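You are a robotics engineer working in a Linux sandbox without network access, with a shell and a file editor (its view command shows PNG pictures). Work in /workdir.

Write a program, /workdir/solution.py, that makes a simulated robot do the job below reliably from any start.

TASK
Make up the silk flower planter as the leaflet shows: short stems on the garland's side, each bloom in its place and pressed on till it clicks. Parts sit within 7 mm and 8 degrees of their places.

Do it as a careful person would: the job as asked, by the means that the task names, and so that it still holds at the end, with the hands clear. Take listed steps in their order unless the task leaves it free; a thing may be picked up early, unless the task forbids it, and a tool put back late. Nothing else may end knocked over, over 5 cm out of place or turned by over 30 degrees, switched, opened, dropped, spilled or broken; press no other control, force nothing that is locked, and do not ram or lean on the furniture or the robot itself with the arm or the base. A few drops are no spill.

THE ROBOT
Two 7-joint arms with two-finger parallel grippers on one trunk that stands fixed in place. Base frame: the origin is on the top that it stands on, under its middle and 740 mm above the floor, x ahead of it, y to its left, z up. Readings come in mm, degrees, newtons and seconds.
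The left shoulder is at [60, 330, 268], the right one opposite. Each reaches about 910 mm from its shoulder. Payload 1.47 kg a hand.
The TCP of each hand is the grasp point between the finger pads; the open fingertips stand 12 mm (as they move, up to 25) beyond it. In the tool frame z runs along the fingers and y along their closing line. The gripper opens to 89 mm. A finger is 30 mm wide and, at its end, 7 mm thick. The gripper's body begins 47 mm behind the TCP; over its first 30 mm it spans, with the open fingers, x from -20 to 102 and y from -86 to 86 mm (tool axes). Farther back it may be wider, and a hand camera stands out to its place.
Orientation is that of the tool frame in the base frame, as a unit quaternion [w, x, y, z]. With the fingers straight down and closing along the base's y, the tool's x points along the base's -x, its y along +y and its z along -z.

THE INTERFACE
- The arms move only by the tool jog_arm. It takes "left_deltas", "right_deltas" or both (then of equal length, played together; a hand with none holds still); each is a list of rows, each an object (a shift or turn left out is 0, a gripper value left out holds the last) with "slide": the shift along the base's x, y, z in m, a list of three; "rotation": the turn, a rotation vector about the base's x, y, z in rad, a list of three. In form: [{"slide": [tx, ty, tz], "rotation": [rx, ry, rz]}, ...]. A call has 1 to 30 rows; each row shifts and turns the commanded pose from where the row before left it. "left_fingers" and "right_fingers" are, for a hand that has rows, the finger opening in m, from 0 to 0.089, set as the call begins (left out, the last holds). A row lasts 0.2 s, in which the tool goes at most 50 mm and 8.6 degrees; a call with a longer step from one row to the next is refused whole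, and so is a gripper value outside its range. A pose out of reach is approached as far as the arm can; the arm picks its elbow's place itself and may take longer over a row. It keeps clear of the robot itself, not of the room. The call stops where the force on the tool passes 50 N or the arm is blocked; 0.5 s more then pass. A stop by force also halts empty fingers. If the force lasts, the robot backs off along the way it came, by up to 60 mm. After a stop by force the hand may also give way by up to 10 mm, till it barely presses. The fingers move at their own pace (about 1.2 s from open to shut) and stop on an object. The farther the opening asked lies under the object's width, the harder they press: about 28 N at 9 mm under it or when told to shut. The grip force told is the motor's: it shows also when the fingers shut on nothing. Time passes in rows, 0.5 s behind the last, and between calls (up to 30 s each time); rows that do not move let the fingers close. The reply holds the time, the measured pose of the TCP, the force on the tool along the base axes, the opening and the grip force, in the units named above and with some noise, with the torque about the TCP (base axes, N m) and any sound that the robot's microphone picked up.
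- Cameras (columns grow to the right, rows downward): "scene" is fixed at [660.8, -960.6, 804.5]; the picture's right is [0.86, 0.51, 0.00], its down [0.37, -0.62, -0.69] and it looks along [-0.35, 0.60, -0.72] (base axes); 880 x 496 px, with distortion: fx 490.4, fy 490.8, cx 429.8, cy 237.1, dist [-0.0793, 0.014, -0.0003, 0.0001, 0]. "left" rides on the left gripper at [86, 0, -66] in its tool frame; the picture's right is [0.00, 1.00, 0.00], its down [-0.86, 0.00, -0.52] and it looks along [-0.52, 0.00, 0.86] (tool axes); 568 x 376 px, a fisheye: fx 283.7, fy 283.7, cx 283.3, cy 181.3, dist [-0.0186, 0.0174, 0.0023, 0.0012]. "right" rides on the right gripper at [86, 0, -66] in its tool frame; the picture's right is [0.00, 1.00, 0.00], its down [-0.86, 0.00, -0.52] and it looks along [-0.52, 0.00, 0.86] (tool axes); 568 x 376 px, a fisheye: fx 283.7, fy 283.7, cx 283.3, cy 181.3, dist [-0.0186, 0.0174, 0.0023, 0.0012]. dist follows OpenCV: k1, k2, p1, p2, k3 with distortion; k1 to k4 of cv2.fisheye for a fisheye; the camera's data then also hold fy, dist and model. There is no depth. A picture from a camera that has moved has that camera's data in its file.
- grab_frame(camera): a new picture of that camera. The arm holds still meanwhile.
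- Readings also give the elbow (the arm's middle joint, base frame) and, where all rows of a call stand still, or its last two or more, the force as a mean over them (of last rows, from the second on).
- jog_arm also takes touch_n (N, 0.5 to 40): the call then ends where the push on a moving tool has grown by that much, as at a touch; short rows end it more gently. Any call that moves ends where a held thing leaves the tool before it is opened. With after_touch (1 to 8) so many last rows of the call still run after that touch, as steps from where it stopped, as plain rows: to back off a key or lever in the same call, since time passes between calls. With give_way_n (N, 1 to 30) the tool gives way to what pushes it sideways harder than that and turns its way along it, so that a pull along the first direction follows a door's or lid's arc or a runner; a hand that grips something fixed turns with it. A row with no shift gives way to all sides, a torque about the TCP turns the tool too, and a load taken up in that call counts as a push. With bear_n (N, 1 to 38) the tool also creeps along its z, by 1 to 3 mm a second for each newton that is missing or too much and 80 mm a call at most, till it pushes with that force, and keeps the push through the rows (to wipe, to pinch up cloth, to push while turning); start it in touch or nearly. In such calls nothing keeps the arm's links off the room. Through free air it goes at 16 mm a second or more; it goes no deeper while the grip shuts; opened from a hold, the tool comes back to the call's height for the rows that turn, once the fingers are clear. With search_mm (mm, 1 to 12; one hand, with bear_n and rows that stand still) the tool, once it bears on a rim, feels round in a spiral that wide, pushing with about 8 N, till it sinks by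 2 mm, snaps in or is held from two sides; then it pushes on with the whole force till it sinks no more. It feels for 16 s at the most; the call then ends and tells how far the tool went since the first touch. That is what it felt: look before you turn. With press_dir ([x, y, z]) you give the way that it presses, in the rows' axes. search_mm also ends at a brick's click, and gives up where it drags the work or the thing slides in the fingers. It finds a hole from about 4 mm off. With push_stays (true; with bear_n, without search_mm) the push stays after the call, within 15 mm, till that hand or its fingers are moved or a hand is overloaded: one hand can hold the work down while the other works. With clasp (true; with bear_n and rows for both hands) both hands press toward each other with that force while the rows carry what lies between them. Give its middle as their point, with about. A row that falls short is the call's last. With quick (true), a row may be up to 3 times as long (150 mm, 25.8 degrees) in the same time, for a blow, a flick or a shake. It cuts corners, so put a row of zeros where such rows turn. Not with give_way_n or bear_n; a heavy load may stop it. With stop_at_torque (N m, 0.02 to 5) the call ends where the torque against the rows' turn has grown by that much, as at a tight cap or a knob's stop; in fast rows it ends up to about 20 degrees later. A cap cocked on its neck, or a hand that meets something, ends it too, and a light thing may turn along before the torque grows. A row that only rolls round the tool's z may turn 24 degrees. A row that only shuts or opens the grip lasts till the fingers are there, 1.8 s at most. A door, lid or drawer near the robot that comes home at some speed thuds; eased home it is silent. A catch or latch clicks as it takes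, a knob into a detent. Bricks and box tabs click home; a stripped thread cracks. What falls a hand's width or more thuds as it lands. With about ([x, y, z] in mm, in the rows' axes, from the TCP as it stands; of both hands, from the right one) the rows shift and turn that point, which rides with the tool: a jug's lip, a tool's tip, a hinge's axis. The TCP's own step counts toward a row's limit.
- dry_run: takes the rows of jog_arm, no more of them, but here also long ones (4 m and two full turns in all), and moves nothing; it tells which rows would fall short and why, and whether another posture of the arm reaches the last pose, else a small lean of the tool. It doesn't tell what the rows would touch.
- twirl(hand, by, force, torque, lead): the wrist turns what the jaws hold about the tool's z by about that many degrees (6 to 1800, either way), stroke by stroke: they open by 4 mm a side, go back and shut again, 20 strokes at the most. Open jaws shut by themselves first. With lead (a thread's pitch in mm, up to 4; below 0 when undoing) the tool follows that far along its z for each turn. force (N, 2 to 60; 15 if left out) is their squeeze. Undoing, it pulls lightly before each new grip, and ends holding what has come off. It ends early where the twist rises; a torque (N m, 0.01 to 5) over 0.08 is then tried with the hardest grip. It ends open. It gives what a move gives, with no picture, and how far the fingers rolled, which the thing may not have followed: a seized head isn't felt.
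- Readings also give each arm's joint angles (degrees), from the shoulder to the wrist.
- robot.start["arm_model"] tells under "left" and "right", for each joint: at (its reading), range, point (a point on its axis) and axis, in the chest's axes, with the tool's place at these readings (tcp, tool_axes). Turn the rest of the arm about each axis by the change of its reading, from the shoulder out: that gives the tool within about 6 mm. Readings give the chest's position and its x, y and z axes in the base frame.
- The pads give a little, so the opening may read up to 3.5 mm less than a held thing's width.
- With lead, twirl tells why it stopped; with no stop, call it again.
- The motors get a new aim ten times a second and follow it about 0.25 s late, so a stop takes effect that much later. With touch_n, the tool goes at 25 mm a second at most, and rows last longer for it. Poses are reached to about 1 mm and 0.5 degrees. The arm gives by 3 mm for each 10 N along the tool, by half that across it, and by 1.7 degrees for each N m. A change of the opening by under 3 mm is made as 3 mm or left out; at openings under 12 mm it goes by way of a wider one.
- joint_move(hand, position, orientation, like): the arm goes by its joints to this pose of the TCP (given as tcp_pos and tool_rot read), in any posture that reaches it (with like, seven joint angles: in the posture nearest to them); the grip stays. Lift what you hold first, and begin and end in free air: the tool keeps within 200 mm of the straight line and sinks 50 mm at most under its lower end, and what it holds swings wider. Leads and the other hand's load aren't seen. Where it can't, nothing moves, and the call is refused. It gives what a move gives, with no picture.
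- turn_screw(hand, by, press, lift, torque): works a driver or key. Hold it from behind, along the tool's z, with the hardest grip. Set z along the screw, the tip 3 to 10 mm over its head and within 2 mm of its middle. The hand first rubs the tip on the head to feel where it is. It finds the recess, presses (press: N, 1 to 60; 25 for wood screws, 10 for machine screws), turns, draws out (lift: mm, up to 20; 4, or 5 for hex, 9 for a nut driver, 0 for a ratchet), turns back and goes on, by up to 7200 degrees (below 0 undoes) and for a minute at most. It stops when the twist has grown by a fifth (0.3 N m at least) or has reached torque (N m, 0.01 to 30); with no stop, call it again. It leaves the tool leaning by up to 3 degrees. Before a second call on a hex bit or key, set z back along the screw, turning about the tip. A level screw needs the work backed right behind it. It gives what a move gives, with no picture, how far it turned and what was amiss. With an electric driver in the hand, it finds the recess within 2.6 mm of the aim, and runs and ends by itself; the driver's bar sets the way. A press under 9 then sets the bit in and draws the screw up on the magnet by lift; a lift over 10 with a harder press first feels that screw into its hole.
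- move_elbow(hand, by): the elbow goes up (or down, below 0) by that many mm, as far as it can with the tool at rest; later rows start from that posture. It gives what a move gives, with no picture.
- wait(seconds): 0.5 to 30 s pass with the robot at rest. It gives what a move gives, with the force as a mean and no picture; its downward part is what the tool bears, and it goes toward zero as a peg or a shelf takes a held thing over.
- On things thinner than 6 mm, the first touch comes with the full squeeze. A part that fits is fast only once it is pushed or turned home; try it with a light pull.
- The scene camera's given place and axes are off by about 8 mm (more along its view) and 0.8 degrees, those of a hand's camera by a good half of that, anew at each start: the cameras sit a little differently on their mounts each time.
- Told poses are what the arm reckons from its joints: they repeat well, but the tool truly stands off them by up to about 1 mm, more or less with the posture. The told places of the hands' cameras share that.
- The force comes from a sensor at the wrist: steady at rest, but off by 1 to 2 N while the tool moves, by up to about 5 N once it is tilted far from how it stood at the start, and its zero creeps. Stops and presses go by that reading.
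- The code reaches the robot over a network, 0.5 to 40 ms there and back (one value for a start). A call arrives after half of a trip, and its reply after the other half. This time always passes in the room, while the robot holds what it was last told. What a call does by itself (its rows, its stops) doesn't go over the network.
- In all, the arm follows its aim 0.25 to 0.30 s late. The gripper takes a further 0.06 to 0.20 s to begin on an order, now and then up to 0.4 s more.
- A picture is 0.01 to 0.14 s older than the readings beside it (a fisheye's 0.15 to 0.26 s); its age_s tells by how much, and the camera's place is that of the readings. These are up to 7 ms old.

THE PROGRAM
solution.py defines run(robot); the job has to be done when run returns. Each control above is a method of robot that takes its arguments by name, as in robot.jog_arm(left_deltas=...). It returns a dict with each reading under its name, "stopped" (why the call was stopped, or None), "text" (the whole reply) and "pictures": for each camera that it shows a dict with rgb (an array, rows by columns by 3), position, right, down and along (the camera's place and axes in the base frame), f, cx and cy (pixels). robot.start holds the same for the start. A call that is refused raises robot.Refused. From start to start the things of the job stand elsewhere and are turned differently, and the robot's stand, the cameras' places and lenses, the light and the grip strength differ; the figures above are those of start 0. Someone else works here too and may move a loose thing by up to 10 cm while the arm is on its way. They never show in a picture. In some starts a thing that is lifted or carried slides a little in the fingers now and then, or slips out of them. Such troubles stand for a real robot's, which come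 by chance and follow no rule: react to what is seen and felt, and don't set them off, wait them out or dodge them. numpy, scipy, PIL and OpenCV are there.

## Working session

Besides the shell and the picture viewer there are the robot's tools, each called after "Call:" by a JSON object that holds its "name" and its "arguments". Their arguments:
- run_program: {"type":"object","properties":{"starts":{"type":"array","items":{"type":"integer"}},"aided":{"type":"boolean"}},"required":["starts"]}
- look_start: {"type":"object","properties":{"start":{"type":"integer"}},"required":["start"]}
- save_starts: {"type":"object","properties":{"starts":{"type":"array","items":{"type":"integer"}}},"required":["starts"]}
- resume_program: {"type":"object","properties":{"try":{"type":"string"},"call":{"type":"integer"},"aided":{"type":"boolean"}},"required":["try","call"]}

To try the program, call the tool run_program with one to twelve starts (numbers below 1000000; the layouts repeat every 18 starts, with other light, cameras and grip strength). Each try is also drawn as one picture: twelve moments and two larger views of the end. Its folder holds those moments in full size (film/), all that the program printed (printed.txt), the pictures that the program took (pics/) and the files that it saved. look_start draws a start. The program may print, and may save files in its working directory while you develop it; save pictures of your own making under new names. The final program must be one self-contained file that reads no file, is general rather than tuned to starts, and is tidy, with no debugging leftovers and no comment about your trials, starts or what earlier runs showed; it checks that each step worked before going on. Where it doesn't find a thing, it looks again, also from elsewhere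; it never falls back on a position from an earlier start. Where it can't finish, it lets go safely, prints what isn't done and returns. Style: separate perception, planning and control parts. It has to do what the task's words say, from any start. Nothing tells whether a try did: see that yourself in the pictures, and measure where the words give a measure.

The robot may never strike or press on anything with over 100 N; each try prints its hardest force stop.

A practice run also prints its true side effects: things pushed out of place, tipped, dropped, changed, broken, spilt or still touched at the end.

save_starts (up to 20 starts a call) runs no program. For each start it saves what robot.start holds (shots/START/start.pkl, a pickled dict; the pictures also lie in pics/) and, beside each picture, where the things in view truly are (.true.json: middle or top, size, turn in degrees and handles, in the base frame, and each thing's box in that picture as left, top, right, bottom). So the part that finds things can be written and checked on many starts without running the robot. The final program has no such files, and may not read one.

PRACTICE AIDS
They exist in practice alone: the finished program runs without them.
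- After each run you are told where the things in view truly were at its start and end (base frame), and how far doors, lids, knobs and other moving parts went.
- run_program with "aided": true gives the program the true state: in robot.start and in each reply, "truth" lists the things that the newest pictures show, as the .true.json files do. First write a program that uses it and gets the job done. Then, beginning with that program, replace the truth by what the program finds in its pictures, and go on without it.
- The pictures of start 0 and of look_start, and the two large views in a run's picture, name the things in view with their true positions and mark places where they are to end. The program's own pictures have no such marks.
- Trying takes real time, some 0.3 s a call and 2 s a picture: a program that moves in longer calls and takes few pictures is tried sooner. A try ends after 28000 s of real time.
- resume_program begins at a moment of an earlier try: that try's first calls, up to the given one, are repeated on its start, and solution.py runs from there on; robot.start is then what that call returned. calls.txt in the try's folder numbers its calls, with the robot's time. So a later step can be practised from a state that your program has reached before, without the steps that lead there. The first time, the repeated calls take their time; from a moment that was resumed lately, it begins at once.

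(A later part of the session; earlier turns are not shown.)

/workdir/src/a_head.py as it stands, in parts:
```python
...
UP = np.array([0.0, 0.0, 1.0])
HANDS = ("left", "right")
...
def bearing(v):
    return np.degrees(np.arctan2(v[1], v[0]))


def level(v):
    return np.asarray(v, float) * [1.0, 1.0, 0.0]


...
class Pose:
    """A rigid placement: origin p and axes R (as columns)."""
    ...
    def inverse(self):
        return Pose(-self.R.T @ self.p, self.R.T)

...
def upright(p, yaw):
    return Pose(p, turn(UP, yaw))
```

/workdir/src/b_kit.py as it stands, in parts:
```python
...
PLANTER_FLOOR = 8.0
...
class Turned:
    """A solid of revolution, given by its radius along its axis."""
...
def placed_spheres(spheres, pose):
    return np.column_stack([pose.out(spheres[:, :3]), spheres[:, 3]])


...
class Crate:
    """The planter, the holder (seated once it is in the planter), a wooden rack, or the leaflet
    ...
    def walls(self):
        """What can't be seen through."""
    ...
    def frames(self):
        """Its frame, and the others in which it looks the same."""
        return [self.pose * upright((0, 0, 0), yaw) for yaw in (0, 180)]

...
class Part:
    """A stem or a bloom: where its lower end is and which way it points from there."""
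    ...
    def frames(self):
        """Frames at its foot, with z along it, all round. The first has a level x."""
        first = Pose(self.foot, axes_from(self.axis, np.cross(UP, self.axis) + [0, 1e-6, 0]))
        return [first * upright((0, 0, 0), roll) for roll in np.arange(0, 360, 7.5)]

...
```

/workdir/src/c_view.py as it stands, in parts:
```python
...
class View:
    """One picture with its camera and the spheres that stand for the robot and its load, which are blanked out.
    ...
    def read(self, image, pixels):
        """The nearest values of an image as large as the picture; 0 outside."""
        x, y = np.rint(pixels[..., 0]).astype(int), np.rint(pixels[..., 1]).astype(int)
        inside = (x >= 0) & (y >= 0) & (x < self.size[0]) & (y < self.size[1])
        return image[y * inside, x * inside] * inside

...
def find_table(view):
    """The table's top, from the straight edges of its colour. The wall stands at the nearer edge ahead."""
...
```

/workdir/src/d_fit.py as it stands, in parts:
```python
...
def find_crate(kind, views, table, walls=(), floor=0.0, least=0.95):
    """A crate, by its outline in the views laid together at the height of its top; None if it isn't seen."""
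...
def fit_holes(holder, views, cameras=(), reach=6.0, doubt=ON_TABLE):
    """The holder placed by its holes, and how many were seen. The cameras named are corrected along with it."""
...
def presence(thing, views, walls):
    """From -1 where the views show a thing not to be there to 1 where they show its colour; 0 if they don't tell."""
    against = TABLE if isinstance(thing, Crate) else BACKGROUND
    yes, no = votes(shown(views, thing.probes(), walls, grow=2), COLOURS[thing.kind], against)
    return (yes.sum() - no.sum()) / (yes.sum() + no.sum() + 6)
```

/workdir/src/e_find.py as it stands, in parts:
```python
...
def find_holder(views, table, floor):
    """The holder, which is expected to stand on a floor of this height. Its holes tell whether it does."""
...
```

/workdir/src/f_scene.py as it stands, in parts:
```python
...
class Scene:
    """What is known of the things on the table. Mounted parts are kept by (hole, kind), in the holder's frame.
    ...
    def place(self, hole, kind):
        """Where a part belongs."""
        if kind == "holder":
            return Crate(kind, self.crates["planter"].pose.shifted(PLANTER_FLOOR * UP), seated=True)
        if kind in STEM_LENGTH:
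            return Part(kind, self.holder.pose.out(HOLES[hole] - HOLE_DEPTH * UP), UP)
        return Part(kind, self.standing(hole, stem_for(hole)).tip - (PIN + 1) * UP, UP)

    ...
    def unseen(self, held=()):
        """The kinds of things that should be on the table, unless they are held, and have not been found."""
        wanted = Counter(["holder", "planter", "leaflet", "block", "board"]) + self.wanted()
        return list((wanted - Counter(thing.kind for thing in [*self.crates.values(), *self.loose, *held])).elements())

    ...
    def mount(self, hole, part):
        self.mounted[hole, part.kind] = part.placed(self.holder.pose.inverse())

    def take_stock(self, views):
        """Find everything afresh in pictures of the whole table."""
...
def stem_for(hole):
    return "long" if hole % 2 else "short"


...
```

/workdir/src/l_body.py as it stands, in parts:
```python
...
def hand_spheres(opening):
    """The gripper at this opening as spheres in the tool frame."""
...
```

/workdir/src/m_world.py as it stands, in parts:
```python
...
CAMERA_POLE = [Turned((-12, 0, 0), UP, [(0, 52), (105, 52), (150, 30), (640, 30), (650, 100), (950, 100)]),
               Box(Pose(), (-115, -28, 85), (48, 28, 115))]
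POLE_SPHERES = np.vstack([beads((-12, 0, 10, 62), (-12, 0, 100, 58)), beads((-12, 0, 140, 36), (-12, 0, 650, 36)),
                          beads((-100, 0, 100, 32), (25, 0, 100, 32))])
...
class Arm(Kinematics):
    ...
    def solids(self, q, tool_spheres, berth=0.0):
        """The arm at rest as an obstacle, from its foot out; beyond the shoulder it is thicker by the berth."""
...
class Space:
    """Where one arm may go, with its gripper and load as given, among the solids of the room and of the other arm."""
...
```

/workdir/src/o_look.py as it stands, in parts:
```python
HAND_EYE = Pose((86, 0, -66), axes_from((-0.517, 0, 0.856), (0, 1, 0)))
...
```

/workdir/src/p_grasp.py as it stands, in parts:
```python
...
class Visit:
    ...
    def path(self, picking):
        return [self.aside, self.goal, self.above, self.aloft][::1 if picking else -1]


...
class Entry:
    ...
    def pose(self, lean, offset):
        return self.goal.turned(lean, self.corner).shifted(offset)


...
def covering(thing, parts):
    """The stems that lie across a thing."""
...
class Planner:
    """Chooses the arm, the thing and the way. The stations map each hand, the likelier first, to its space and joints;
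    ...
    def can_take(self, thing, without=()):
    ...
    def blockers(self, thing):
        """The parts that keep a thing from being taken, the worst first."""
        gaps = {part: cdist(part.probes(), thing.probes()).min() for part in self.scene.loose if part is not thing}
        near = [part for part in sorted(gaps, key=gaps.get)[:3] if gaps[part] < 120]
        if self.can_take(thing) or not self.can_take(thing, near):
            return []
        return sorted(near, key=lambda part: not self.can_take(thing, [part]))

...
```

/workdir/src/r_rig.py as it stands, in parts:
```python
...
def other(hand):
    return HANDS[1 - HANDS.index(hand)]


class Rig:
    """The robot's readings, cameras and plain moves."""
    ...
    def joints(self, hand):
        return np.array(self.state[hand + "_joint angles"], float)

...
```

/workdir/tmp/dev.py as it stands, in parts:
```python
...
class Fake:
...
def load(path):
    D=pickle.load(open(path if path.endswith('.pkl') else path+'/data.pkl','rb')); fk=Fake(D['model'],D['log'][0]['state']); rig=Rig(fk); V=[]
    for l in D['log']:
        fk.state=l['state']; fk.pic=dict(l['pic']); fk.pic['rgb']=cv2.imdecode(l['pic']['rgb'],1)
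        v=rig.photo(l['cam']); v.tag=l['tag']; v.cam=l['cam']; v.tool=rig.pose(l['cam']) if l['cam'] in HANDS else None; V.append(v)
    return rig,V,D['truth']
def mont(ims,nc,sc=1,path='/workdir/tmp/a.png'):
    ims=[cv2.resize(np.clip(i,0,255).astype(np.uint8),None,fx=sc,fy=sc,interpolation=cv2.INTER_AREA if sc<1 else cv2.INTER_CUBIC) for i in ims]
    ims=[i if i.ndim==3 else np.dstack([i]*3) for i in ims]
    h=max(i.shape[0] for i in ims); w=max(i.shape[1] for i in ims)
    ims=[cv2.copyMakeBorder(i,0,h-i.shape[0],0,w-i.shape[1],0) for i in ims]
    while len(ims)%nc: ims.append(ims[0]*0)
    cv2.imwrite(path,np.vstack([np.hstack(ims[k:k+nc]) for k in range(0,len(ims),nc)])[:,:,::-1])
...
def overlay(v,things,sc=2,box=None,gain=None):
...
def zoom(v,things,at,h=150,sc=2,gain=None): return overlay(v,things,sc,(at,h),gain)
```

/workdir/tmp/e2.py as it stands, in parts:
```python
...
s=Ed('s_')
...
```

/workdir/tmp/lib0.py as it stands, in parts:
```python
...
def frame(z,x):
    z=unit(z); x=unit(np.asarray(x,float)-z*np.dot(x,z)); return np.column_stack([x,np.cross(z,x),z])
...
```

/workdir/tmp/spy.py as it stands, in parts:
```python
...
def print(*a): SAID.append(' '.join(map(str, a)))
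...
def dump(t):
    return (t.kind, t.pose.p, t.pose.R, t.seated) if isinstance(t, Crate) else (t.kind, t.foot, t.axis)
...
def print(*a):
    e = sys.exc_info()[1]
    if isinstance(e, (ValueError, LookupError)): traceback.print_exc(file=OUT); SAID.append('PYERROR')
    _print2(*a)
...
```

```bash
cd /workdir; ls runs/048_start125/pics | tail -60 | tr '\n' ' '; echo; f=$(ls runs/048_start125/pics/*.json | tail -1); cat $f; echo; tail -30 runs/048_start125/calls.txt | cut -c1-250; cat tmp/mkres.py; cat tmp/spy.py
```

```text
883_left.json 883_left.png 886_left.json 886_left.png 891_left.json 891_left.png 893_scene.json 893_scene.png 896_left.json 896_left.png 900_left.json 900_left.png 903_left.json 903_left.png 906_left.json 906_left.png 909_left.json 909_left.png 912_left.json 912_left.png 917_left.json 917_left.png 921_left.json 921_left.png 926_left.json 926_left.png 931_left.json 931_left.png 935_right.json 935_right.png 939_right.json 939_right.png 946_right.json 946_right.png 952_right.json 952_right.png 956_right.json 956_right.png 958_scene.json 958_scene.png 962_left.json 962_left.png 966_left.json 966_left.png 969_left.json 969_left.png 973_left.json 973_left.png 977_left.json 977_left.png 981_left.json 981_left.png 984_left.json 984_left.png 989_left.json 989_left.png 993_left.json 993_left.png 998_left.json 998_left.png 
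{"position": [347.8, -255.6, 425.9], "right": [-0.7094, -0.7048, 0.0001], "down": [-0.671, 0.6753, 0.306], "along": [-0.2157, 0.2171, -0.9521], "f": 283.7, "cx": 283.3, "cy": 181.3, "fy": 283.7, "dist": [-0.0186, 0.0174, 0.0023, 0.0012], "model": "fisheye", "age_s": 0.16}
1336 2045.2 s wait
1337 2045.3 s grab_frame
1338 2047.3 s joint_move
1339 2049.3 s joint_move
1340 2050.3 s wait
1341 2050.3 s grab_frame
1342 2052.6 s joint_move
1343 2054.8 s joint_move
1344 2057.1 s joint_move
1345 2058.1 s wait
1346 2058.1 s grab_frame
1347 2060.4 s joint_move
1348 2062.5 s joint_move
1349 2064.7 s joint_move
1350 2065.7 s wait
1351 2065.7 s grab_frame
1352 2068.3 s joint_move
1353 2070.7 s joint_move
1354 2071.8 s wait
1355 2071.8 s grab_frame
1356 2074.8 s joint_move
1357 2076.9 s joint_move
1358 2077.9 s wait
1359 2077.9 s grab_frame
1360 2079.1 s joint_move
1361 2080.2 s joint_move
1362 2081.2 s wait
1363 2081.3 s grab_frame
1364 2088.9 s joint_move
1365 2090.9 s joint_move
# usage: mkres.py RUN call  -> writes tmp/res.py which seeds the job's knowledge from the last 'plan' event before the call
exec(open('/workdir/tmp/dev.py').read())
nm,n=sys.argv[1],int(sys.argv[2]); R=Run(nm); e=R.event('plan',n)
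L=lambda d:(d[0],np.asarray(d[1]).tolist(),np.asarray(d[2]).tolist(),bool(getattr(undump(d),'seated',False)))
cor={h:[l['corr'] for l in R.L if l['cam']==h and l['n']<=n][-1].tolist() for h in HANDS if any(l['cam']==h and l['n']<=n for l in R.L)}
t=R.D['table']
open('/workdir/tmp/res.py','w').write(f'''
MODEL={R.D['model']!r}
_job_init=Job.__init__
def _seeded(self, robot):
    robot.start = dict(robot.start, arm_model=MODEL); robot.start.setdefault('chest position', {list(R.L[0]['state']['chest position'])!r})
    _job_init(self, robot); rig=self.rig
    und=lambda d: Crate(d[0],Pose(d[1],d[2]),d[3]) if d[0] in SIZES or d[0]=='leaflet' else Part(d[0],np.array(d[1]),np.array(d[2]))
    feet=[Turned(level(a.shoulder),UP,[(0,75),(300,75)]) for a in rig.arms.values()]
    sc=self.scene=Scene(Table(Pose({t[0].tolist()},{t[1].tolist()}),np.array({t[2].tolist()}),np.array({t[3].tolist()})),CAMERA_POLE+feet)
    sc.crates={{c[0]:und(c) for c in {[L(c) for c in e['crates']]!r}}}; sc.loose=[und(c) for c in {[L(c) for c in e['loose']]!r}]
    sc.mounted={{k:und(p) for k,p in { {k:L(p) for k,p in e['mounted'].items()}!r}.items()}}; sc.garland_known=sc.seated
    for h,c in {cor!r}.items():
        rig.cameras[h].correction=np.array(c)
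        if any(c): self.calibrated.add(h); self.refined.add(h)
Job.__init__=_seeded
Job.MOST_MOVES={int(sys.argv[3]) if len(sys.argv)>3 else 60}
''')


# ---------------------------------------------------------------- dev only
import time, traceback, pickle
np.set_printoptions(suppress=True, precision=1, linewidth=200)
LOG = []; MOVES = []; FEELS = []
def say(*a):
    _print(f"[{SPY.n:3d} {SPY.t:4.0f}s c{time.process_time():3.0f}]", *a, file=OUT)
import io, builtins
OUT = io.StringIO(); _print = builtins.print; SAID = []
def print(*a): SAID.append(' '.join(map(str, a)))
def tpart(t):
    ax = heading(t['yaw']) * np.sin(np.radians(t['tilt'])) + UP * np.cos(np.radians(t['tilt']))
    kind = t['name'].split()[0]; p = Part(kind, np.zeros(3), ax); c = np.array(t['centre'], float)
    if p.is_stem and t['tilt'] > 45: c = c + 3 * UP
    p.foot = c - ax * p.length / 2
    return p
def vs(thing):
    T = SPY.truth
    if not T: return ''
    if isinstance(thing, Crate):
        ts = [t for t in T if thing.kind in t['name'] and ('leaflet' in t['name']) == (thing.kind == 'leaflet')]
        if not ts: return 'no truth'
        t = ts[0]
        return f"err {thing.middle - t['centre']} yaw {(bearing(thing.pose.R[:, 0]) - t['yaw'] + 90) % 180 - 90:.2f} tilt {angle_between(thing.pose.R[:, 2], UP):.1f}/{t.get('tilt')}"
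    ts = [t for t in T if t['name'].endswith('stem' if thing.is_stem else 'bloom')]
    if not ts: return 'no truth'
    c = thing.at(thing.length / 2)
    q = min((tpart(t) for t in ts), key=lambda q: norm(q.at(q.length / 2) - c))
    return f"err mid {c - q.at(q.length / 2)} foot {thing.foot - q.foot} tip {thing.tip - q.tip} lean {thing.lean:.1f}/{q.lean:.0f}"
class Spy:
    def __init__(s, r):
        s.r = r; s.start = r.start; s.Refused = r.Refused; s.truth = r.start.get('truth'); s.n = 0; s.d = r.start; s.t = 0; s.verbose = False; s.pics = 0
    def note(s, k, ok):
        load = s.job.rig.loads[k['hand']]
        MOVES.append(dict(n=s.n, hand=k['hand'], ok=ok, like=k['like'], q={h: s.d[h + '_joint angles'] for h in HANDS}, load=load and dump(load), width=s.d[k['hand'] + '_grip_width']))
    def __getattr__(s, n):
        def f(**k):
            try: d = getattr(s.r, n)(**k)
            except s.Refused as e:
                say('REFUSED', n, str(e)[:60], np.round(k.get('like', 0)), np.array(s.d[k['hand'] + '_joint angles'])); s.note(k, False); raise
            if n == 'joint_move': s.note(k, True)
            s.d = {**s.d, **d}; s.n += 1; s.t = d.get('time_s', s.t)
            if n == 'grab_frame':
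                s.truth = d.get('truth'); s.last = d['pictures'][k['camera']]; s.pics += 1
            if n == 'joint_move':
                dv = np.abs(np.array(d[k['hand'] + '_joint angles']) - k['like']).max()
                if dv > 25: say('dev', round(dv), np.round(k['like']), d[k['hand'] + '_joint angles'])
            heard = [l for l in d.get('text', '').splitlines() if 'heard' in l]
            if n == 'jog_arm' and (s.verbose or d.get('stopped') or heard):
                h = 'left' if 'left_deltas' in k else 'right'
                say('   jog', len(k[h + '_deltas']), np.array(d[h + '_tcp_pos']), 'F', np.array(d[h + '_force']), 'w', d[h + '_grip_width'], d[h + '_grip_force'], (d.get('stopped') or '')[:70], heard or '')
            elif d.get('stopped') or heard: say('  ', n, d.get('stopped'), heard)
            return d
        return f
def wrap(cls, name, after=None, before=None):
    orig = getattr(cls, name)
    def f(self, *a, **k):
        if before: before(self, *a, **k)
        r = orig(self, *a, **k)
        if after: after(self, r, *a, **k)
        return r
    setattr(cls, name, f)
def _photo(rig, v, cam):
    pic = dict(SPY.last); pic['rgb'] = cv2.imencode('.jpg', np.asarray(pic['rgb']), [1, 97])[1]
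    v.number = len(LOG)
    LOG.append(dict(cam=cam, tag=[f.name for f in traceback.extract_stack() if f.name not in ('f', '_photo', 'look_at', 'inspect', 'look_round')][-1], n=SPY.n, pic=pic, truth=SPY.truth, corr=rig.cameras[cam].correction.copy(),
                    load=rig.loads.get(cam) and dump(rig.loads[cam]), state={k: x for k, x in rig.state.items() if k not in ('pictures', 'truth')}))
def dump(t):
    return (t.kind, t.pose.p, t.pose.R, t.seated) if isinstance(t, Crate) else (t.kind, t.foot, t.axis)
wrap(Rig, 'photo', _photo)
EVENTS = []
def event(what, scene, **k):
    EVENTS.append(dict(what=what, n=SPY.n, pics=len(LOG), crates=[dump(c) for c in scene.crates.values()], loose=[dump(p) for p in scene.loose],
                       mounted={key: dump(p) for key, p in scene.mounted.items()}, **k))
def _stock(sc, r, views):
    event('stock', sc, views=[v.number for v in views])
    say('stock', len(views), 'views; unseen', sc.unseen(), '|', ' '.join(f"{t.kind}{t.middle.round().astype(int).tolist()}".replace(' ', '') for t in sc.things()))
wrap(Scene, 'take_stock', _stock)
for _n in ('calibrate', 'compare'): wrap(Job, _n, lambda j, r, *a, _n=_n: say(_n, j.hand, j.rig.cameras[j.hand].correction.round(2).tolist(), j.hand in j.calibrated))
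wrap(Job, 'find_garland', lambda j, r: say('garland', j.scene.garland_known, round(bearing(j.scene.holder.pose.R[:, 0]))))
def plan_text(p):
    return f"{p.hand} {p.thing.kind} {p.thing.middle} -> {p.place.middle} mount {p.mounting} cost {p.hold.cost:.0f}+{p.pick.cost:.0f}+{p.put.cost:.0f} open {p.hold.opening}"
wrap(Planner, 'next_move', lambda s, p, *a: say('PLAN', p and plan_text(p)), lambda s, kind, place: event('plan', s.scene, kind=kind, place=dump(place)))
wrap(Scene, 'restudy', lambda s, r, t, v: say('restudy', r.kind, 'moved', r.middle - t.middle, vs(r)), lambda s, t, v: event('restudy', s, thing=dump(t), views=[x.number for x in v]))
wrap(Scene, 'restudy_holder', lambda s, r, v: say('holder', vs(s.holder)))
wrap(Scene, 'restudy_stem', lambda s, r, h, v: say('stem', h, vs(s.standing(h, stem_for(h)))), lambda s, h, v: event('restudy_stem', s, hole=h, views=[x.number for x in v]))
wrap(Job, 'check_stem', lambda j, r, h: say('stem stands', h, vs(j.scene.standing(h, stem_for(h))) if (h, stem_for(h)) in j.scene.mounted else 'NOT: LOOSE'), lambda j, h: event('check_stem', j.scene, hole=h))
wrap(Job, 'pick', lambda j, p, *a: say('picked', p and plan_text(p), 'w', j.rig.opening(j.hand)))
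def _pre(j, v): j._was = j.rig.loads[j.hand]
def _post(j, r, v):
    now = j.rig.loads[j.hand]
    d = f"dfoot {now.foot - j._was.foot} dang {angle_between(now.axis, j._was.axis):.1f}" if isinstance(now, Part) else f"d {now.pose.p - j._was.pose.p} {now.pose.gap(j._was.pose)[1]:.1f}"
    say('load', d, '|', vs(now.placed(v.tool)))
wrap(Job, 'check_load', _post, _pre)
def _feel(rig, r, hand, goal, touch, creep=0):
    P = rig.pose(hand); FEELS.append((SPY.n, bool(rig.state['stopped']), P.p - goal.p, np.degrees(Rotation.from_matrix(P.R @ goal.R.T).as_rotvec())))
wrap(Rig, 'feel', _feel)
def _on(j, *a, **k): SPY.verbose = True
def _off(j, *a, **k): SPY.verbose = False
wrap(Job, 'probe', None, _on); wrap(Job, 'enter_planter', None, _on); wrap(Job, 'let_go', None, _off); wrap(Job, 'recover', None, _off); wrap(Job, 'grip', _off, _on)
_init = Trouble.__init__
def _trouble(self, *a):
    _init(self, *a); say('TROUBLE', a[0], [f.name for f in traceback.extract_stack()[-6:-1] if f.name != 'f'])
Trouble.__init__ = _trouble
Job.MOST_TROUBLES = 7
import sys
_print2 = print
def print(*a):
    e = sys.exc_info()[1]
    if isinstance(e, (ValueError, LookupError)): traceback.print_exc(file=OUT); SAID.append('PYERROR')
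    _print2(*a)
def run(robot):
    global SPY
    SPY = Spy(robot); job = SPY.job = Job(SPY)
    try: job.run()
    except Exception as e:
        traceback.print_exc(file=OUT); SAID.append('CRASH ' + repr(e))
    say('end; pictures', SPY.pics)
    open('log.txt', 'w').write(OUT.getvalue()); _print(' | '.join(SAID)[-420:])
    t = job.scene.table
    pickle.dump(dict(log=LOG, events=EVENTS, moves=MOVES, feels=FEELS, model=SPY.start['arm_model'], table=(t.frame.p, t.frame.R, t.low, t.high), truth=[]), open('data.pkl', 'wb'))
```

```bash
cd /workdir; cat > tmp/clean.py <<'EOF'
exec(open('/workdir/tmp/dev.py').read())
import json
from PIL import Image
def picture(f):
    pic=json.load(open(f.replace('.png','.json'))); pic['rgb']=np.asarray(Image.open(f).convert('RGB')); return pic
class Clean:
    def __init__(s,run,start):
        s.dir=f'/workdir/runs/{run}_start{start}/pics/'
        s.start=pickle.load(open(f'/workdir/shots/{start}/start.pkl','rb'))
        s.rig=Rig(Fake(s.start['arm_model'],s.start))
        s.files=sorted(glob.glob(s.dir+'*.png'),key=lambda f:int(os.path.basename(f).split('_')[0]))
        s.num={int(os.path.basename(f).split('_')[0]):f for f in s.files}
        sc=[f for f in s.files if 'scene' in f]
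        s.overview=View(picture(sc[0]),s.rig.cameras['scene'],POLE_SPHERES); s.table=find_table(s.overview)
    def view(s,n,opening=88):
        f=s.num[n]; cam=f.split('_')[-1][:-4]; pic=picture(f)
        axes=np.column_stack([pic['right'],pic['down'],pic['along']])
        tool=Pose(pic['position'],Rotation.from_matrix(axes).as_matrix())*HAND_EYE.inverse()
        g=placed_spheres(hand_spheres(opening),tool)+[0,0,0,2]
        arms=[np.column_stack([b.centres,b.radii+6]) for h in HANDS for b in s.rig.solids(h,0)[:1]]
        v=View(pic,s.rig.cameras[cam],np.vstack([POLE_SPHERES,g]+arms),None,g); v.tool=tool; v.number=n; v.cam=cam
        return v
    def views(s,a,b,cam=None):
        return [s.view(n) for n,f in s.num.items() if a<=n<=b and 'scene' not in f and (cam is None or cam in f)]
    def scene(s):
        feet=[Turned(level(a),UP,[(0,75),(300,75)]) for a in s.rig.shoulders]
        return Scene(s.table,CAMERA_POLE+feet)
    def calibrate(s,V,floor=PLANTER_FLOOR):
        h=find_crate('holder',V,s.table,least=0.5,floor=floor)
        for cam in {v.camera for v in V}:
            for reach in (18,5): h2,n=fit_holes(h,[v for v in V if v.camera is cam],[cam],reach)
            print('calib',n,cam.correction)
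    def planner(s,sc,order=('left','right')):
        st={}
        for h in order:
            st[h]=Space(s.rig.arms[h],hand_spheres(50),[],s.rig.solids(other(h))[:1]),s.rig.joints(h)
        return Planner(sc,st,[])
EOF
ls runs/048_start125/pics | grep png | head -70 | tr '\n' ' '; echo; ls runs/048_start131/pics | grep png | tr '\n' ' ' | cut -c1-2600; ls shots/125 shots/125/pics; cat shots/125/pics/*scene.true.json | head -c 3000
```

```text
000_left.png 000_right.png 000_scene.png 002_scene.png 009_left.png 015_left.png 019_left.png 022_left.png 026_left.png 031_left.png 034_left.png 039_left.png 044_left.png 049_left.png 054_left.png 059_left.png 063_left.png 067_left.png 072_left.png 076_left.png 079_left.png 083_left.png 088_left.png 096_left.png 1000_scene.png 1003_left.png 1006_left.png 100_left.png 1010_left.png 1013_left.png 1017_left.png 1021_left.png 1025_left.png 1029_left.png 1033_left.png 1037_left.png 1039_scene.png 1042_left.png 1046_left.png 1049_left.png 1053_left.png 1056_left.png 105_left.png 1060_left.png 1064_left.png 1069_left.png 1074_left.png 1078_left.png 1080_scene.png 1083_left.png 1086_left.png 1089_left.png 1092_left.png 1096_left.png 1099_left.png 1102_left.png 1107_left.png 1111_left.png 1115_left.png 1117_scene.png 1120_left.png 1123_left.png 1126_left.png 1129_left.png 1132_left.png 1136_left.png 1140_left.png 1144_left.png 1148_left.png 1152_left.png 
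000_left.png 000_right.png 000_scene.png 002_scene.png 010_left.png 015_left.png 019_left.png 022_left.png 026_left.png 031_left.png 035_left.png 040_left.png 045_left.png 049_left.png 052_left.png 056_left.png 061_left.png 065_left.png 069_left.png 074_left.png 077_left.png 081_left.png 086_left.png 094_left.png 098_left.png 1000_left.png 1003_left.png 1006_left.png 1009_left.png 1013_left.png 1017_left.png 1021_left.png 1026_left.png 1029_left.png 103_left.png 118_left.png 125_right.png 130_right.png 133_right.png 140_left.png 145_left.png 151_left.png 161_left.png 164_left.png 169_left.png 179_left.png 183_left.png 188_left.png 191_left.png 196_left.png 206_left.png 209_left.png 214_left.png 223_left.png 226_left.png 231_left.png 234_left.png 238_left.png 248_left.png 251_left.png 257_left.png 266_left.png 269_left.png 275_left.png 278_left.png 283_left.png 285_scene.png 289_left.png 293_left.png 296_left.png 299_left.png 302_left.png 307_left.png 310_left.png 314_left.png 318_left.png 322_left.png 327_left.png 331_left.png 335_left.png 345_left.png 349_left.png 354_left.png 363_left.png 367_left.png 370_left.png 373_left.png 377_left.png 386_left.png 389_left.png 394_left.png 403_left.png 407_left.png 411_left.png 415_left.png 421_left.png 429_left.png 433_left.png 440_left.png 455_left.png 458_left.png 460_scene.png 465_left.png 468_left.png 471_left.png 474_left.png 477_left.png 481_left.png 484_left.png 489_left.png 494_left.png 498_left.png 500_scene.png 503_left.png 507_left.png 510_left.png 513_left.png 517_left.png 520_left.png 524_left.png 527_left.png 533_left.png 536_left.png 540_left.png 545_left.png 550_left.png 553_left.png 557_left.png 565_left.png 570_scene.png 574_left.png 578_left.png 581_left.png 584_left.png 587_left.png 590_left.png 594_left.png 598_left.png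 602_left.png 606_left.png 611_left.png 616_left.png 618_scene.png 622_left.png 626_left.png 629_left.png 632_left.png 635_left.png 639_left.png 643_left.png 647_left.png 650_left.png 654_left.png 657_scene.png 660_left.png 663_left.png 666_left.png 669_left.png 672_left.png 676_left.png 681_left.png 685_left.png 690_left.png 695_left.png 698_scene.png 701_left.png 705_left.png 708_left.png 712_left.png 715_left.png 719_left.png 723_left.png 726_left.png 730_left.png 734_left.png 737_scene.png 740_left.png 743_left.png 746_left.png 749_left.png 753_left.png 758_left.png 762_left.png 766_left.png 771_left.png 774_left.png 777_scene.png 780_left.png 783_left.png 786_left.png 789_left.png 792_left.png 795_left.png 798_left.png 803_left.png 807_left.png 811_left.png 813_scene.png 8
shots/125:
pics
start.pkl

shots/125/pics:
000_left.json
000_left.png
000_left.true.json
000_right.json
000_right.png
000_right.true.json
000_scene.json
000_scene.png
000_scene.true.json
{"time_s": 0.0, "things": [{"name": "garland planter", "centre": [336.0, 252.0, 26.0], "size": [270.0, 76.0, 52.0], "yaw": -132.0, "tilt": 0, "foot_top_z": [0.0, 52.0], "box": [355, 180, 425, 282]}, {"name": "stem holder", "centre": [417.0, 191.0, 31.0], "size": [250.0, 56.0, 62.0], "yaw": -135.0, "tilt": 0, "foot_top_z": [0.0, 62.0], "box": [300, 149, 381, 270]}, {"name": "short stem", "centre": [335.0, 515.0, 12.0], "size": [34.0, 38.0, 124.0], "yaw": 144.0, "tilt": 78, "foot_top_z": [-18.0, 42.0], "box": [435, 309, 511, 330]}, {"name": "long stem", "centre": [585.0, 322.0, 11.0], "size": [34.0, 38.0, 179.0], "yaw": 174.0, "tilt": 83, "foot_top_z": [-18.0, 39.0], "box": [233, 276, 335, 320]}, {"name": "short stem", "centre": [628.0, 417.0, 12.0], "size": [34.0, 38.0, 124.0], "yaw": 58.0, "tilt": 78, "foot_top_z":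 [-18.0, 42.0], "box": [264, 322, 292, 383]}, {"name": "long stem", "centre": [411.0, 575.0, 11.0], "size": [34.0, 38.0, 179.0], "yaw": 44.0, "tilt": 83, "foot_top_z": [-18.0, 39.0], "box": [432, 327, 467, 423]}, {"name": "short stem", "centre": [215.0, 295.0, 12.0], "size": [34.0, 38.0, 124.0], "yaw": 27.0, "tilt": 78, "foot_top_z": [-18.0, 42.0], "box": [449, 194, 481, 224]}, {"name": "long stem", "centre": [483.0, 147.0, 11.0], "size": [34.0, 38.0, 179.0], "yaw": -103.0, "tilt": 83, "foot_top_z": [-18.0, 39.0], "box": [291, 174, 309, 230]}, {"name": "silk bloom", "centre": [129.0, 176.0, 20.0], "size": [44.0, 44.0, 40.0], "yaw": -34.0, "tilt": 0, "foot_top_z": [0.0, 40.0], "box": [475, 146, 481, 162]}, {"name": "silk bloom", "centre": [125.0, 77.0, 30.0], "size": [44.0, 44.0, 40.0], "yaw": -132.0, "tilt": 0, "foot_top_z": [10.0, 50.0]}, {"name": "silk bloom", "centre": [235.0, 20.0, 17.0], "size": [44.0, 44.0, 40.0], "yaw": 10.0, "tilt": 55, "foot_top_z": [-20.0, 54.0], "box": [380, 121, 399, 139]}, {"name": "silk bloom", "centre": [311.0, 1.0, 20.0], "size": [44.0, 44.0, 40.0], "yaw": -72.0, "tilt": 0, "foot_top_z": [0.0, 40.0], "box": [345, 125, 366, 147]}, {"name": "silk bloom", "centre": [385.0, 52.0, 20.0], "size": [44.0, 44.0, 40.0], "yaw": 116.0, "tilt": 0, "foot_top_z": [0.0, 40.0], "box": [321, 150, 344, 171]}, {"name": "silk bloom", "centre": [184.0, -65.0, 20.0], "size": [44.0, 44.0, 40.0], "yaw": 123.0, "tilt": 0, "foot_top_z": [0.0, 40.0], "box": [385, 93, 398, 113]}, {"name": "planter leaflet", "centre": [572.0, 36.0, 133.0], "size": [420.0, 193.0, 265.0], "yaw": -135.0, "tilt": 0, "foot_top_z": [0.0, 265.0], "box": [98, 17, 330, 289]}, {"name": "stem block", "centre": [534.0, 435.0, 18.0], "size": [170.0, 104.0, 36.0], "yaw": -135.0, "tilt": 0, "foot_top_z":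 [0.0, 36.0], "box": [284, 280, 388, 397]}]}
```

View /workdir/runs/048_start125/pics/893_scene.png

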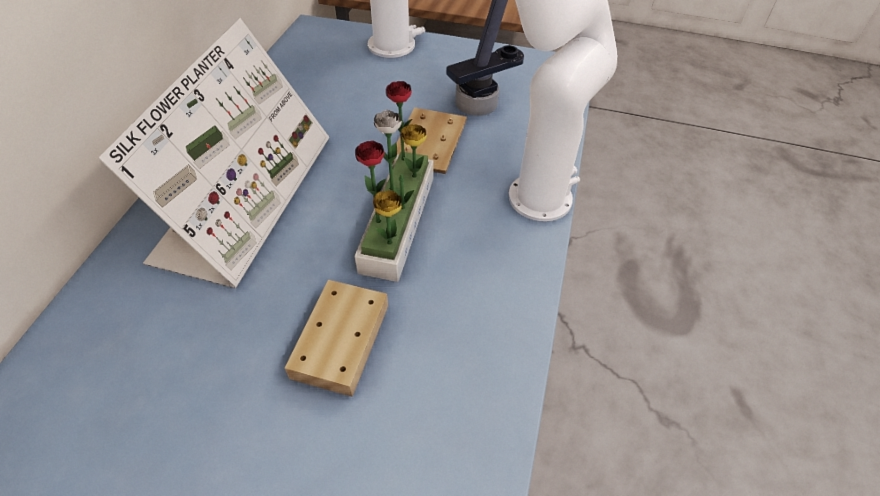

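```bash
cd /workdir; cat > tmp/t125.py <<'EOF'
exec(open('/workdir/tmp/clean.py').read())
C=Clean('048',125)
print(C.table.low,C.table.high,bearing(C.table.frame.R[:,1]))
V=C.views(894,957)
C.calibrate([v for v in V if v.cam=='left'])
sc=C.scene()
h=find_holder(V,C.table,PLANTER_FLOOR); sc.crates={'holder':h}; sc.garland_known=True
print(h.pose.p,bearing(h.pose.R[:,0]))
for hole in range(6): sc.mount(hole,sc.place(hole,stem_for(hole)))
ims=[overlay(v,[Part('purple',np.array([552,-202,0.]),UP)],1) for v in V]
mont(ims,4,0.7)
print([v.number for v in V])
EOF
python3 tmp/t125.py
```

```text
[-1044.1   -259.49] [271.12 586.4 ] -45.50000000000001
calib 0 [-0.03 -0.07  0.07  0.01 -0.   -0.  ]
[341.69 254.43  92.32] -134.22204971122204
[896, 900, 903, 906, 909, 912, 917, 921, 926, 931, 935, 939, 946, 952, 956]
```

View /workdir/tmp/a.png

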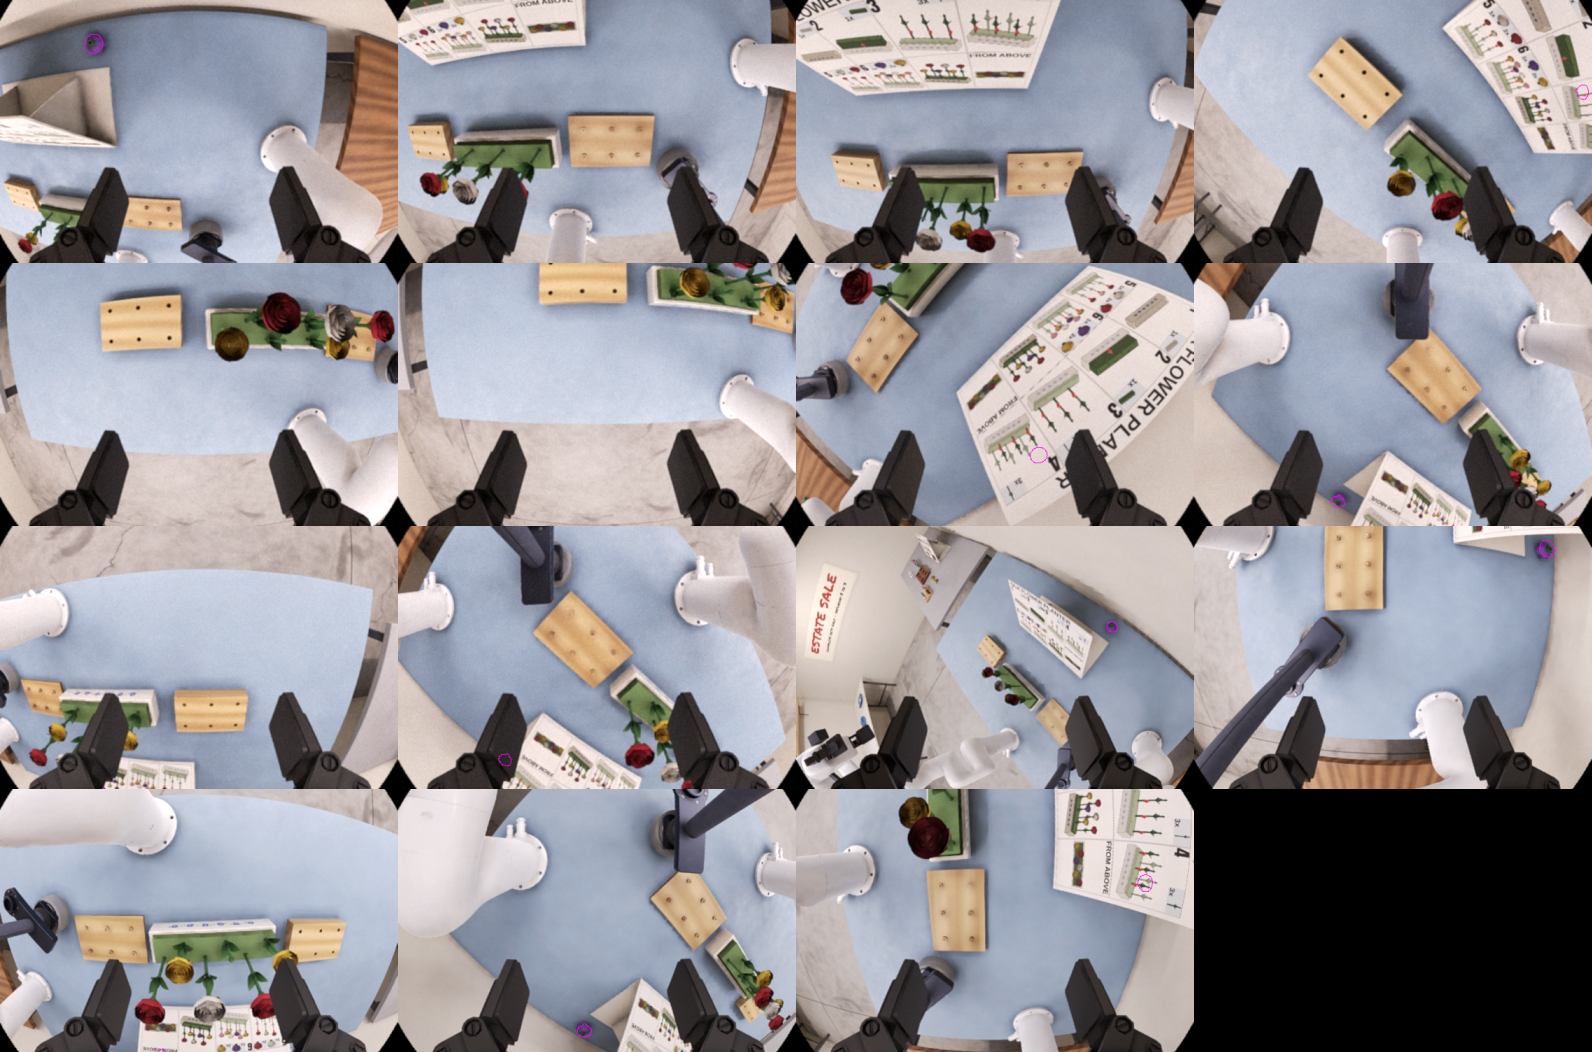

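```bash
cd /workdir; cat > tmp/t131.py <<'EOF'
exec(open('/workdir/tmp/clean.py').read())
C=Clean('048',131)
print(C.table.low,C.table.high,bearing(C.table.frame.R[:,1]))
V0=C.views(10,100,'left')
h=find_crate('holder',V0,C.table,least=0.5)
for reach in (18,5): h,n=fit_holes(h,V0,[V0[0].camera],reach)
print(n,V0[0].camera.correction)
V=C.views(465,489)
mont([overlay(v,[],1) for v in C.views(421,498)],4,0.7)
sc=C.scene()
h=Crate('holder',upright((340,269,8),-135),True); h,n=fit_holes(h,V,reach=12); print(n,h.pose.p,bearing(h.pose.R[:,0]))
sc.crates={'holder':h}; sc.garland_known=True
for flip in (0,1):
    sc.crates['holder']=replace(h,pose=h.frames()[flip])
    print([round(presence(sc.place(k,stem_for(k)),V,sc.walls()),2) for k in range(6)])
EOF
python3 tmp/t131.py
```

```text
[-1175.68  -663.04] [124.19 598.56] -44.0
80 [-0.64  0.79 -6.91 -0.59 -0.19 -0.31]
9 [340.79 267.57   8.  ] -136.03947569496995
[np.float64(0.92), np.float64(0.91), np.float64(0.91), np.float64(0.91), np.float64(-0.49), np.float64(0.9)]
[np.float64(0.88), np.float64(-0.64), np.float64(0.86), np.float64(0.45), np.float64(0.9), np.float64(0.52)]
```

View /workdir/tmp/a.png

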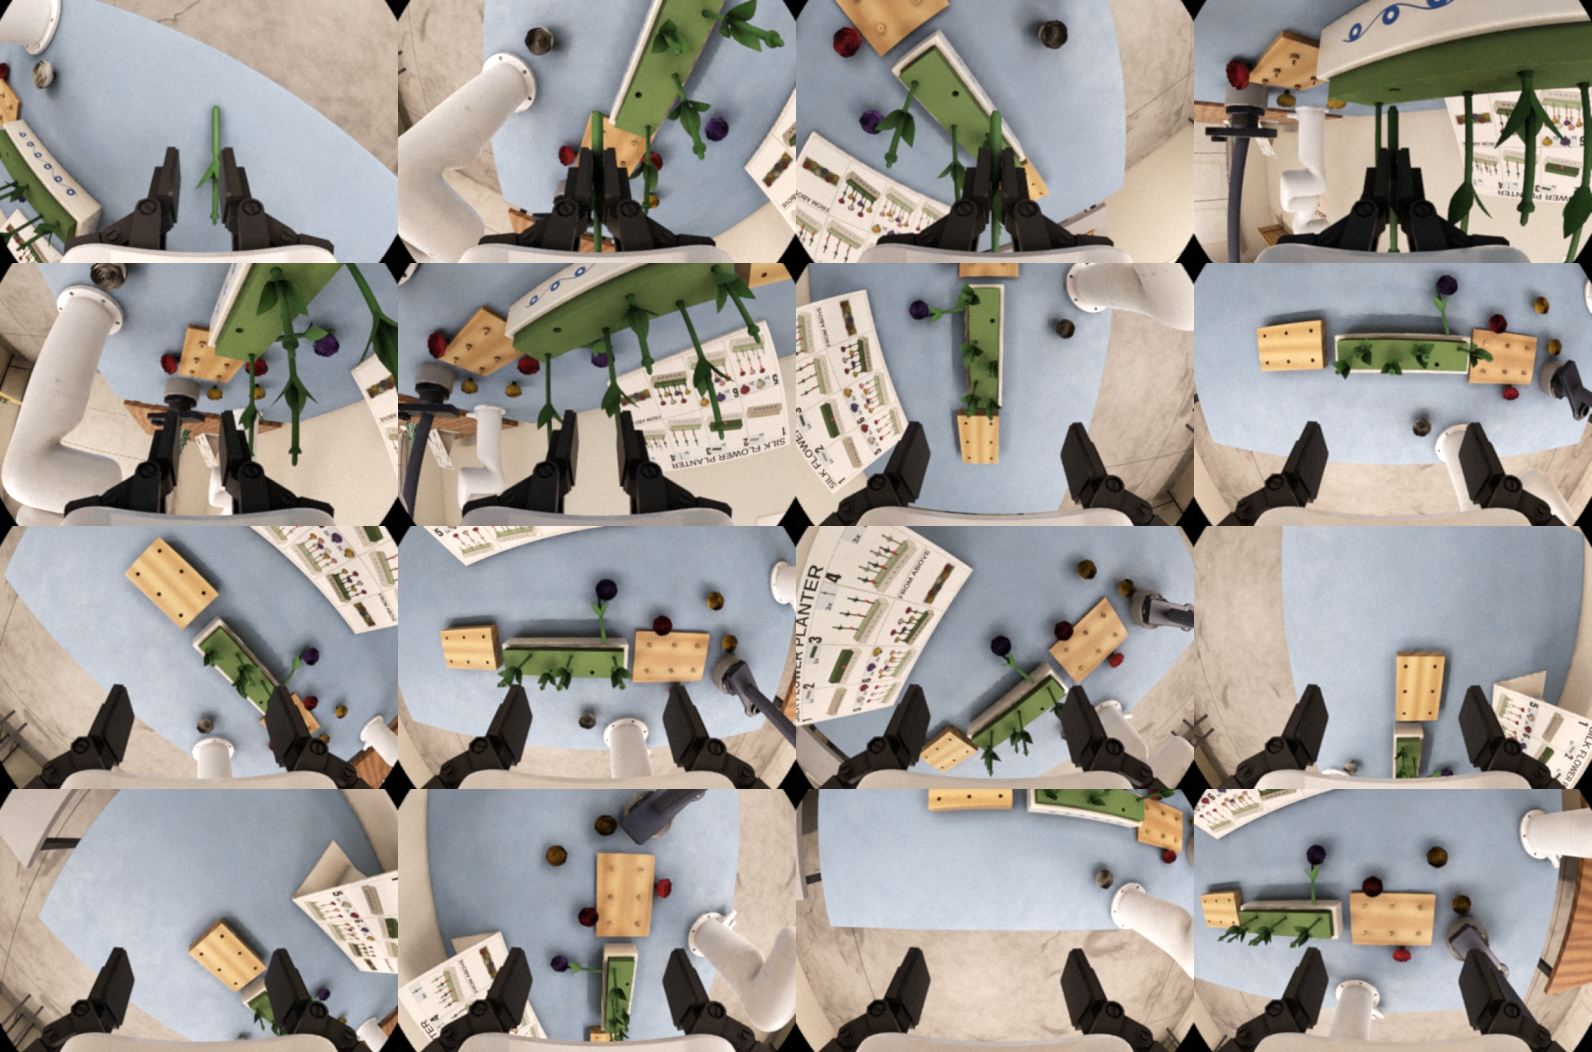

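```bash
cd /workdir; sed -n 418,460p runs/048_start131/calls.txt | cut -c1-200; cat >> tmp/t131.py <<'EOF'
sc.crates['holder']=h
for k in (0,1,2,3,5): sc.mount(k,sc.place(k,stem_for(k)))
t=time.time(); sc.take_stock(V+C.views(494,498)); print('stock',time.time()-t,sc.unseen())
for p in sc.loose: print(p.kind,p.middle,p.foot,p.axis,round(p.lean))
for c in sc.crates.values(): print(c.kind,c.middle,bearing(c.pose.R[:,0]))
views=sc.views; sc.views=[]
pickle.dump(dict(crates=[(c.kind,c.pose.p,c.pose.R,c.seated) for c in sc.crates.values()],loose=[(p.kind,p.foot,p.axis) for p in sc.loose],mounted={k:(p.kind,p.foot,p.axis) for k,p in sc.mounted.items()}),open('/workdir/tmp/sc131.pkl','wb'))
sc.views=views
P=C.planner(sc)
stem=[p for p in sc.loose if p.is_stem][0]
print('covering',covering(stem,sc.loose),'can',P.can_take(stem),'blockers',[(b.kind,b.middle) for b in P.blockers(stem)])
print('can without all',P.can_take(stem,[p for p in sc.loose if p is not stem]))
for p in sc.loose: print(p.kind,'covered',len(covering(p,sc.loose)),'can',P.can_take(p))
mont([zoom(v,sc.loose,stem.middle,150,4) for v in V],4,1)
EOF
python3 tmp/t131.py
```

```text
418 682.5 s joint_move
419 684.2 s jog_arm
420 685.2 s wait
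421 685.2 s grab_frame
422 687.8 s joint_move
423 688.8 s wait
424 688.8 s grab_frame
425 690.6 s joint_move
426 691.7 s wait
427 691.7 s grab_frame
428 693.3 s joint_move
429 694.3 s wait
430 694.3 s grab_frame
431 696.0 s joint_move
432 697.0 s wait
433 697.0 s grab_frame
434 698.7 s joint_move
435 701.1 s joint_move
436 702.1 s wait
437 702.2 s grab_frame
438 704.7 s joint_move
439 705.7 s wait
440 705.8 s grab_frame
441 707.3 s joint_move
442 709.4 s joint_move
443 710.7 s joint_move
444 711.7 s wait
445 711.8 s grab_frame
446 714.5 s joint_move
447 716.2 s joint_move
448 717.3 s wait
449 717.3 s grab_frame
450 720.1 s joint_move
451 722.0 s joint_move
452 723.0 s wait
453 723.0 s grab_frame
454 739.2 s wait
455 739.3 s grab_frame
456 740.2 s jog_arm
457 741.2 s wait
458 741.3 s grab_frame
459 743.6 s joint_move
460 745.8 s joint_move
[-1175.68  -663.04] [124.19 598.56] -44.0
80 [-0.64  0.79 -6.91 -0.59 -0.19 -0.31]
9 [340.79 267.57   8.  ] -136.03947569496995
[np.float64(0.92), np.float64(0.91), np.float64(0.91), np.float64(0.91), np.float64(-0.49), np.float64(0.9)]
[np.float64(0.88), np.float64(-0.64), np.float64(0.86), np.float64(0.45), np.float64(0.9), np.float64(0.52)]
stock 26.322895526885986 []
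short [352.75 144.42  28.53] [306.71 179.7   50.43] [ 0.74 -0.57 -0.35] 111
red [242.36  67.37  26.5 ] [242.36  67.37  -0.5 ] [-0.  0.  1.] 0
red [ 80.91 137.97  20.24] [ 61.37 146.53   3.69] [ 0.72 -0.32  0.61] 52
white [183.25 357.61  25.86] [183.25 357.61  -1.14] [-0.  0.  1.] 0
yellow [194.3  -71.22  26.34] [194.3  -71.22  -0.66] [-0. -0.  1.] 0
yellow [ 78.35 -44.41  25.25] [ 78.35 -44.41  -1.75] [-0. -0.  1.] 0
purple [379.03 102.3   26.77] [379.03 102.3   -0.23] [ 0. -0.  1.] 0
holder [340.79 267.57  39.  ] -136.03947569496995
leaflet [615.88  72.2  132.31] -125.09375015832045
planter [340.73 267.77  26.  ] -135.47697569496995
block [534.78 433.59  18.  ] -135.02052882628908
board [157.05  95.34   5.  ] 44.64333921979746
covering [] can True blockers []
can without all True
short covered 0 can True
red covered 0 can True
red covered 0 can True
white covered 0 can True
yellow covered 0 can True
yellow covered 0 can True
purple covered 1 can True
```

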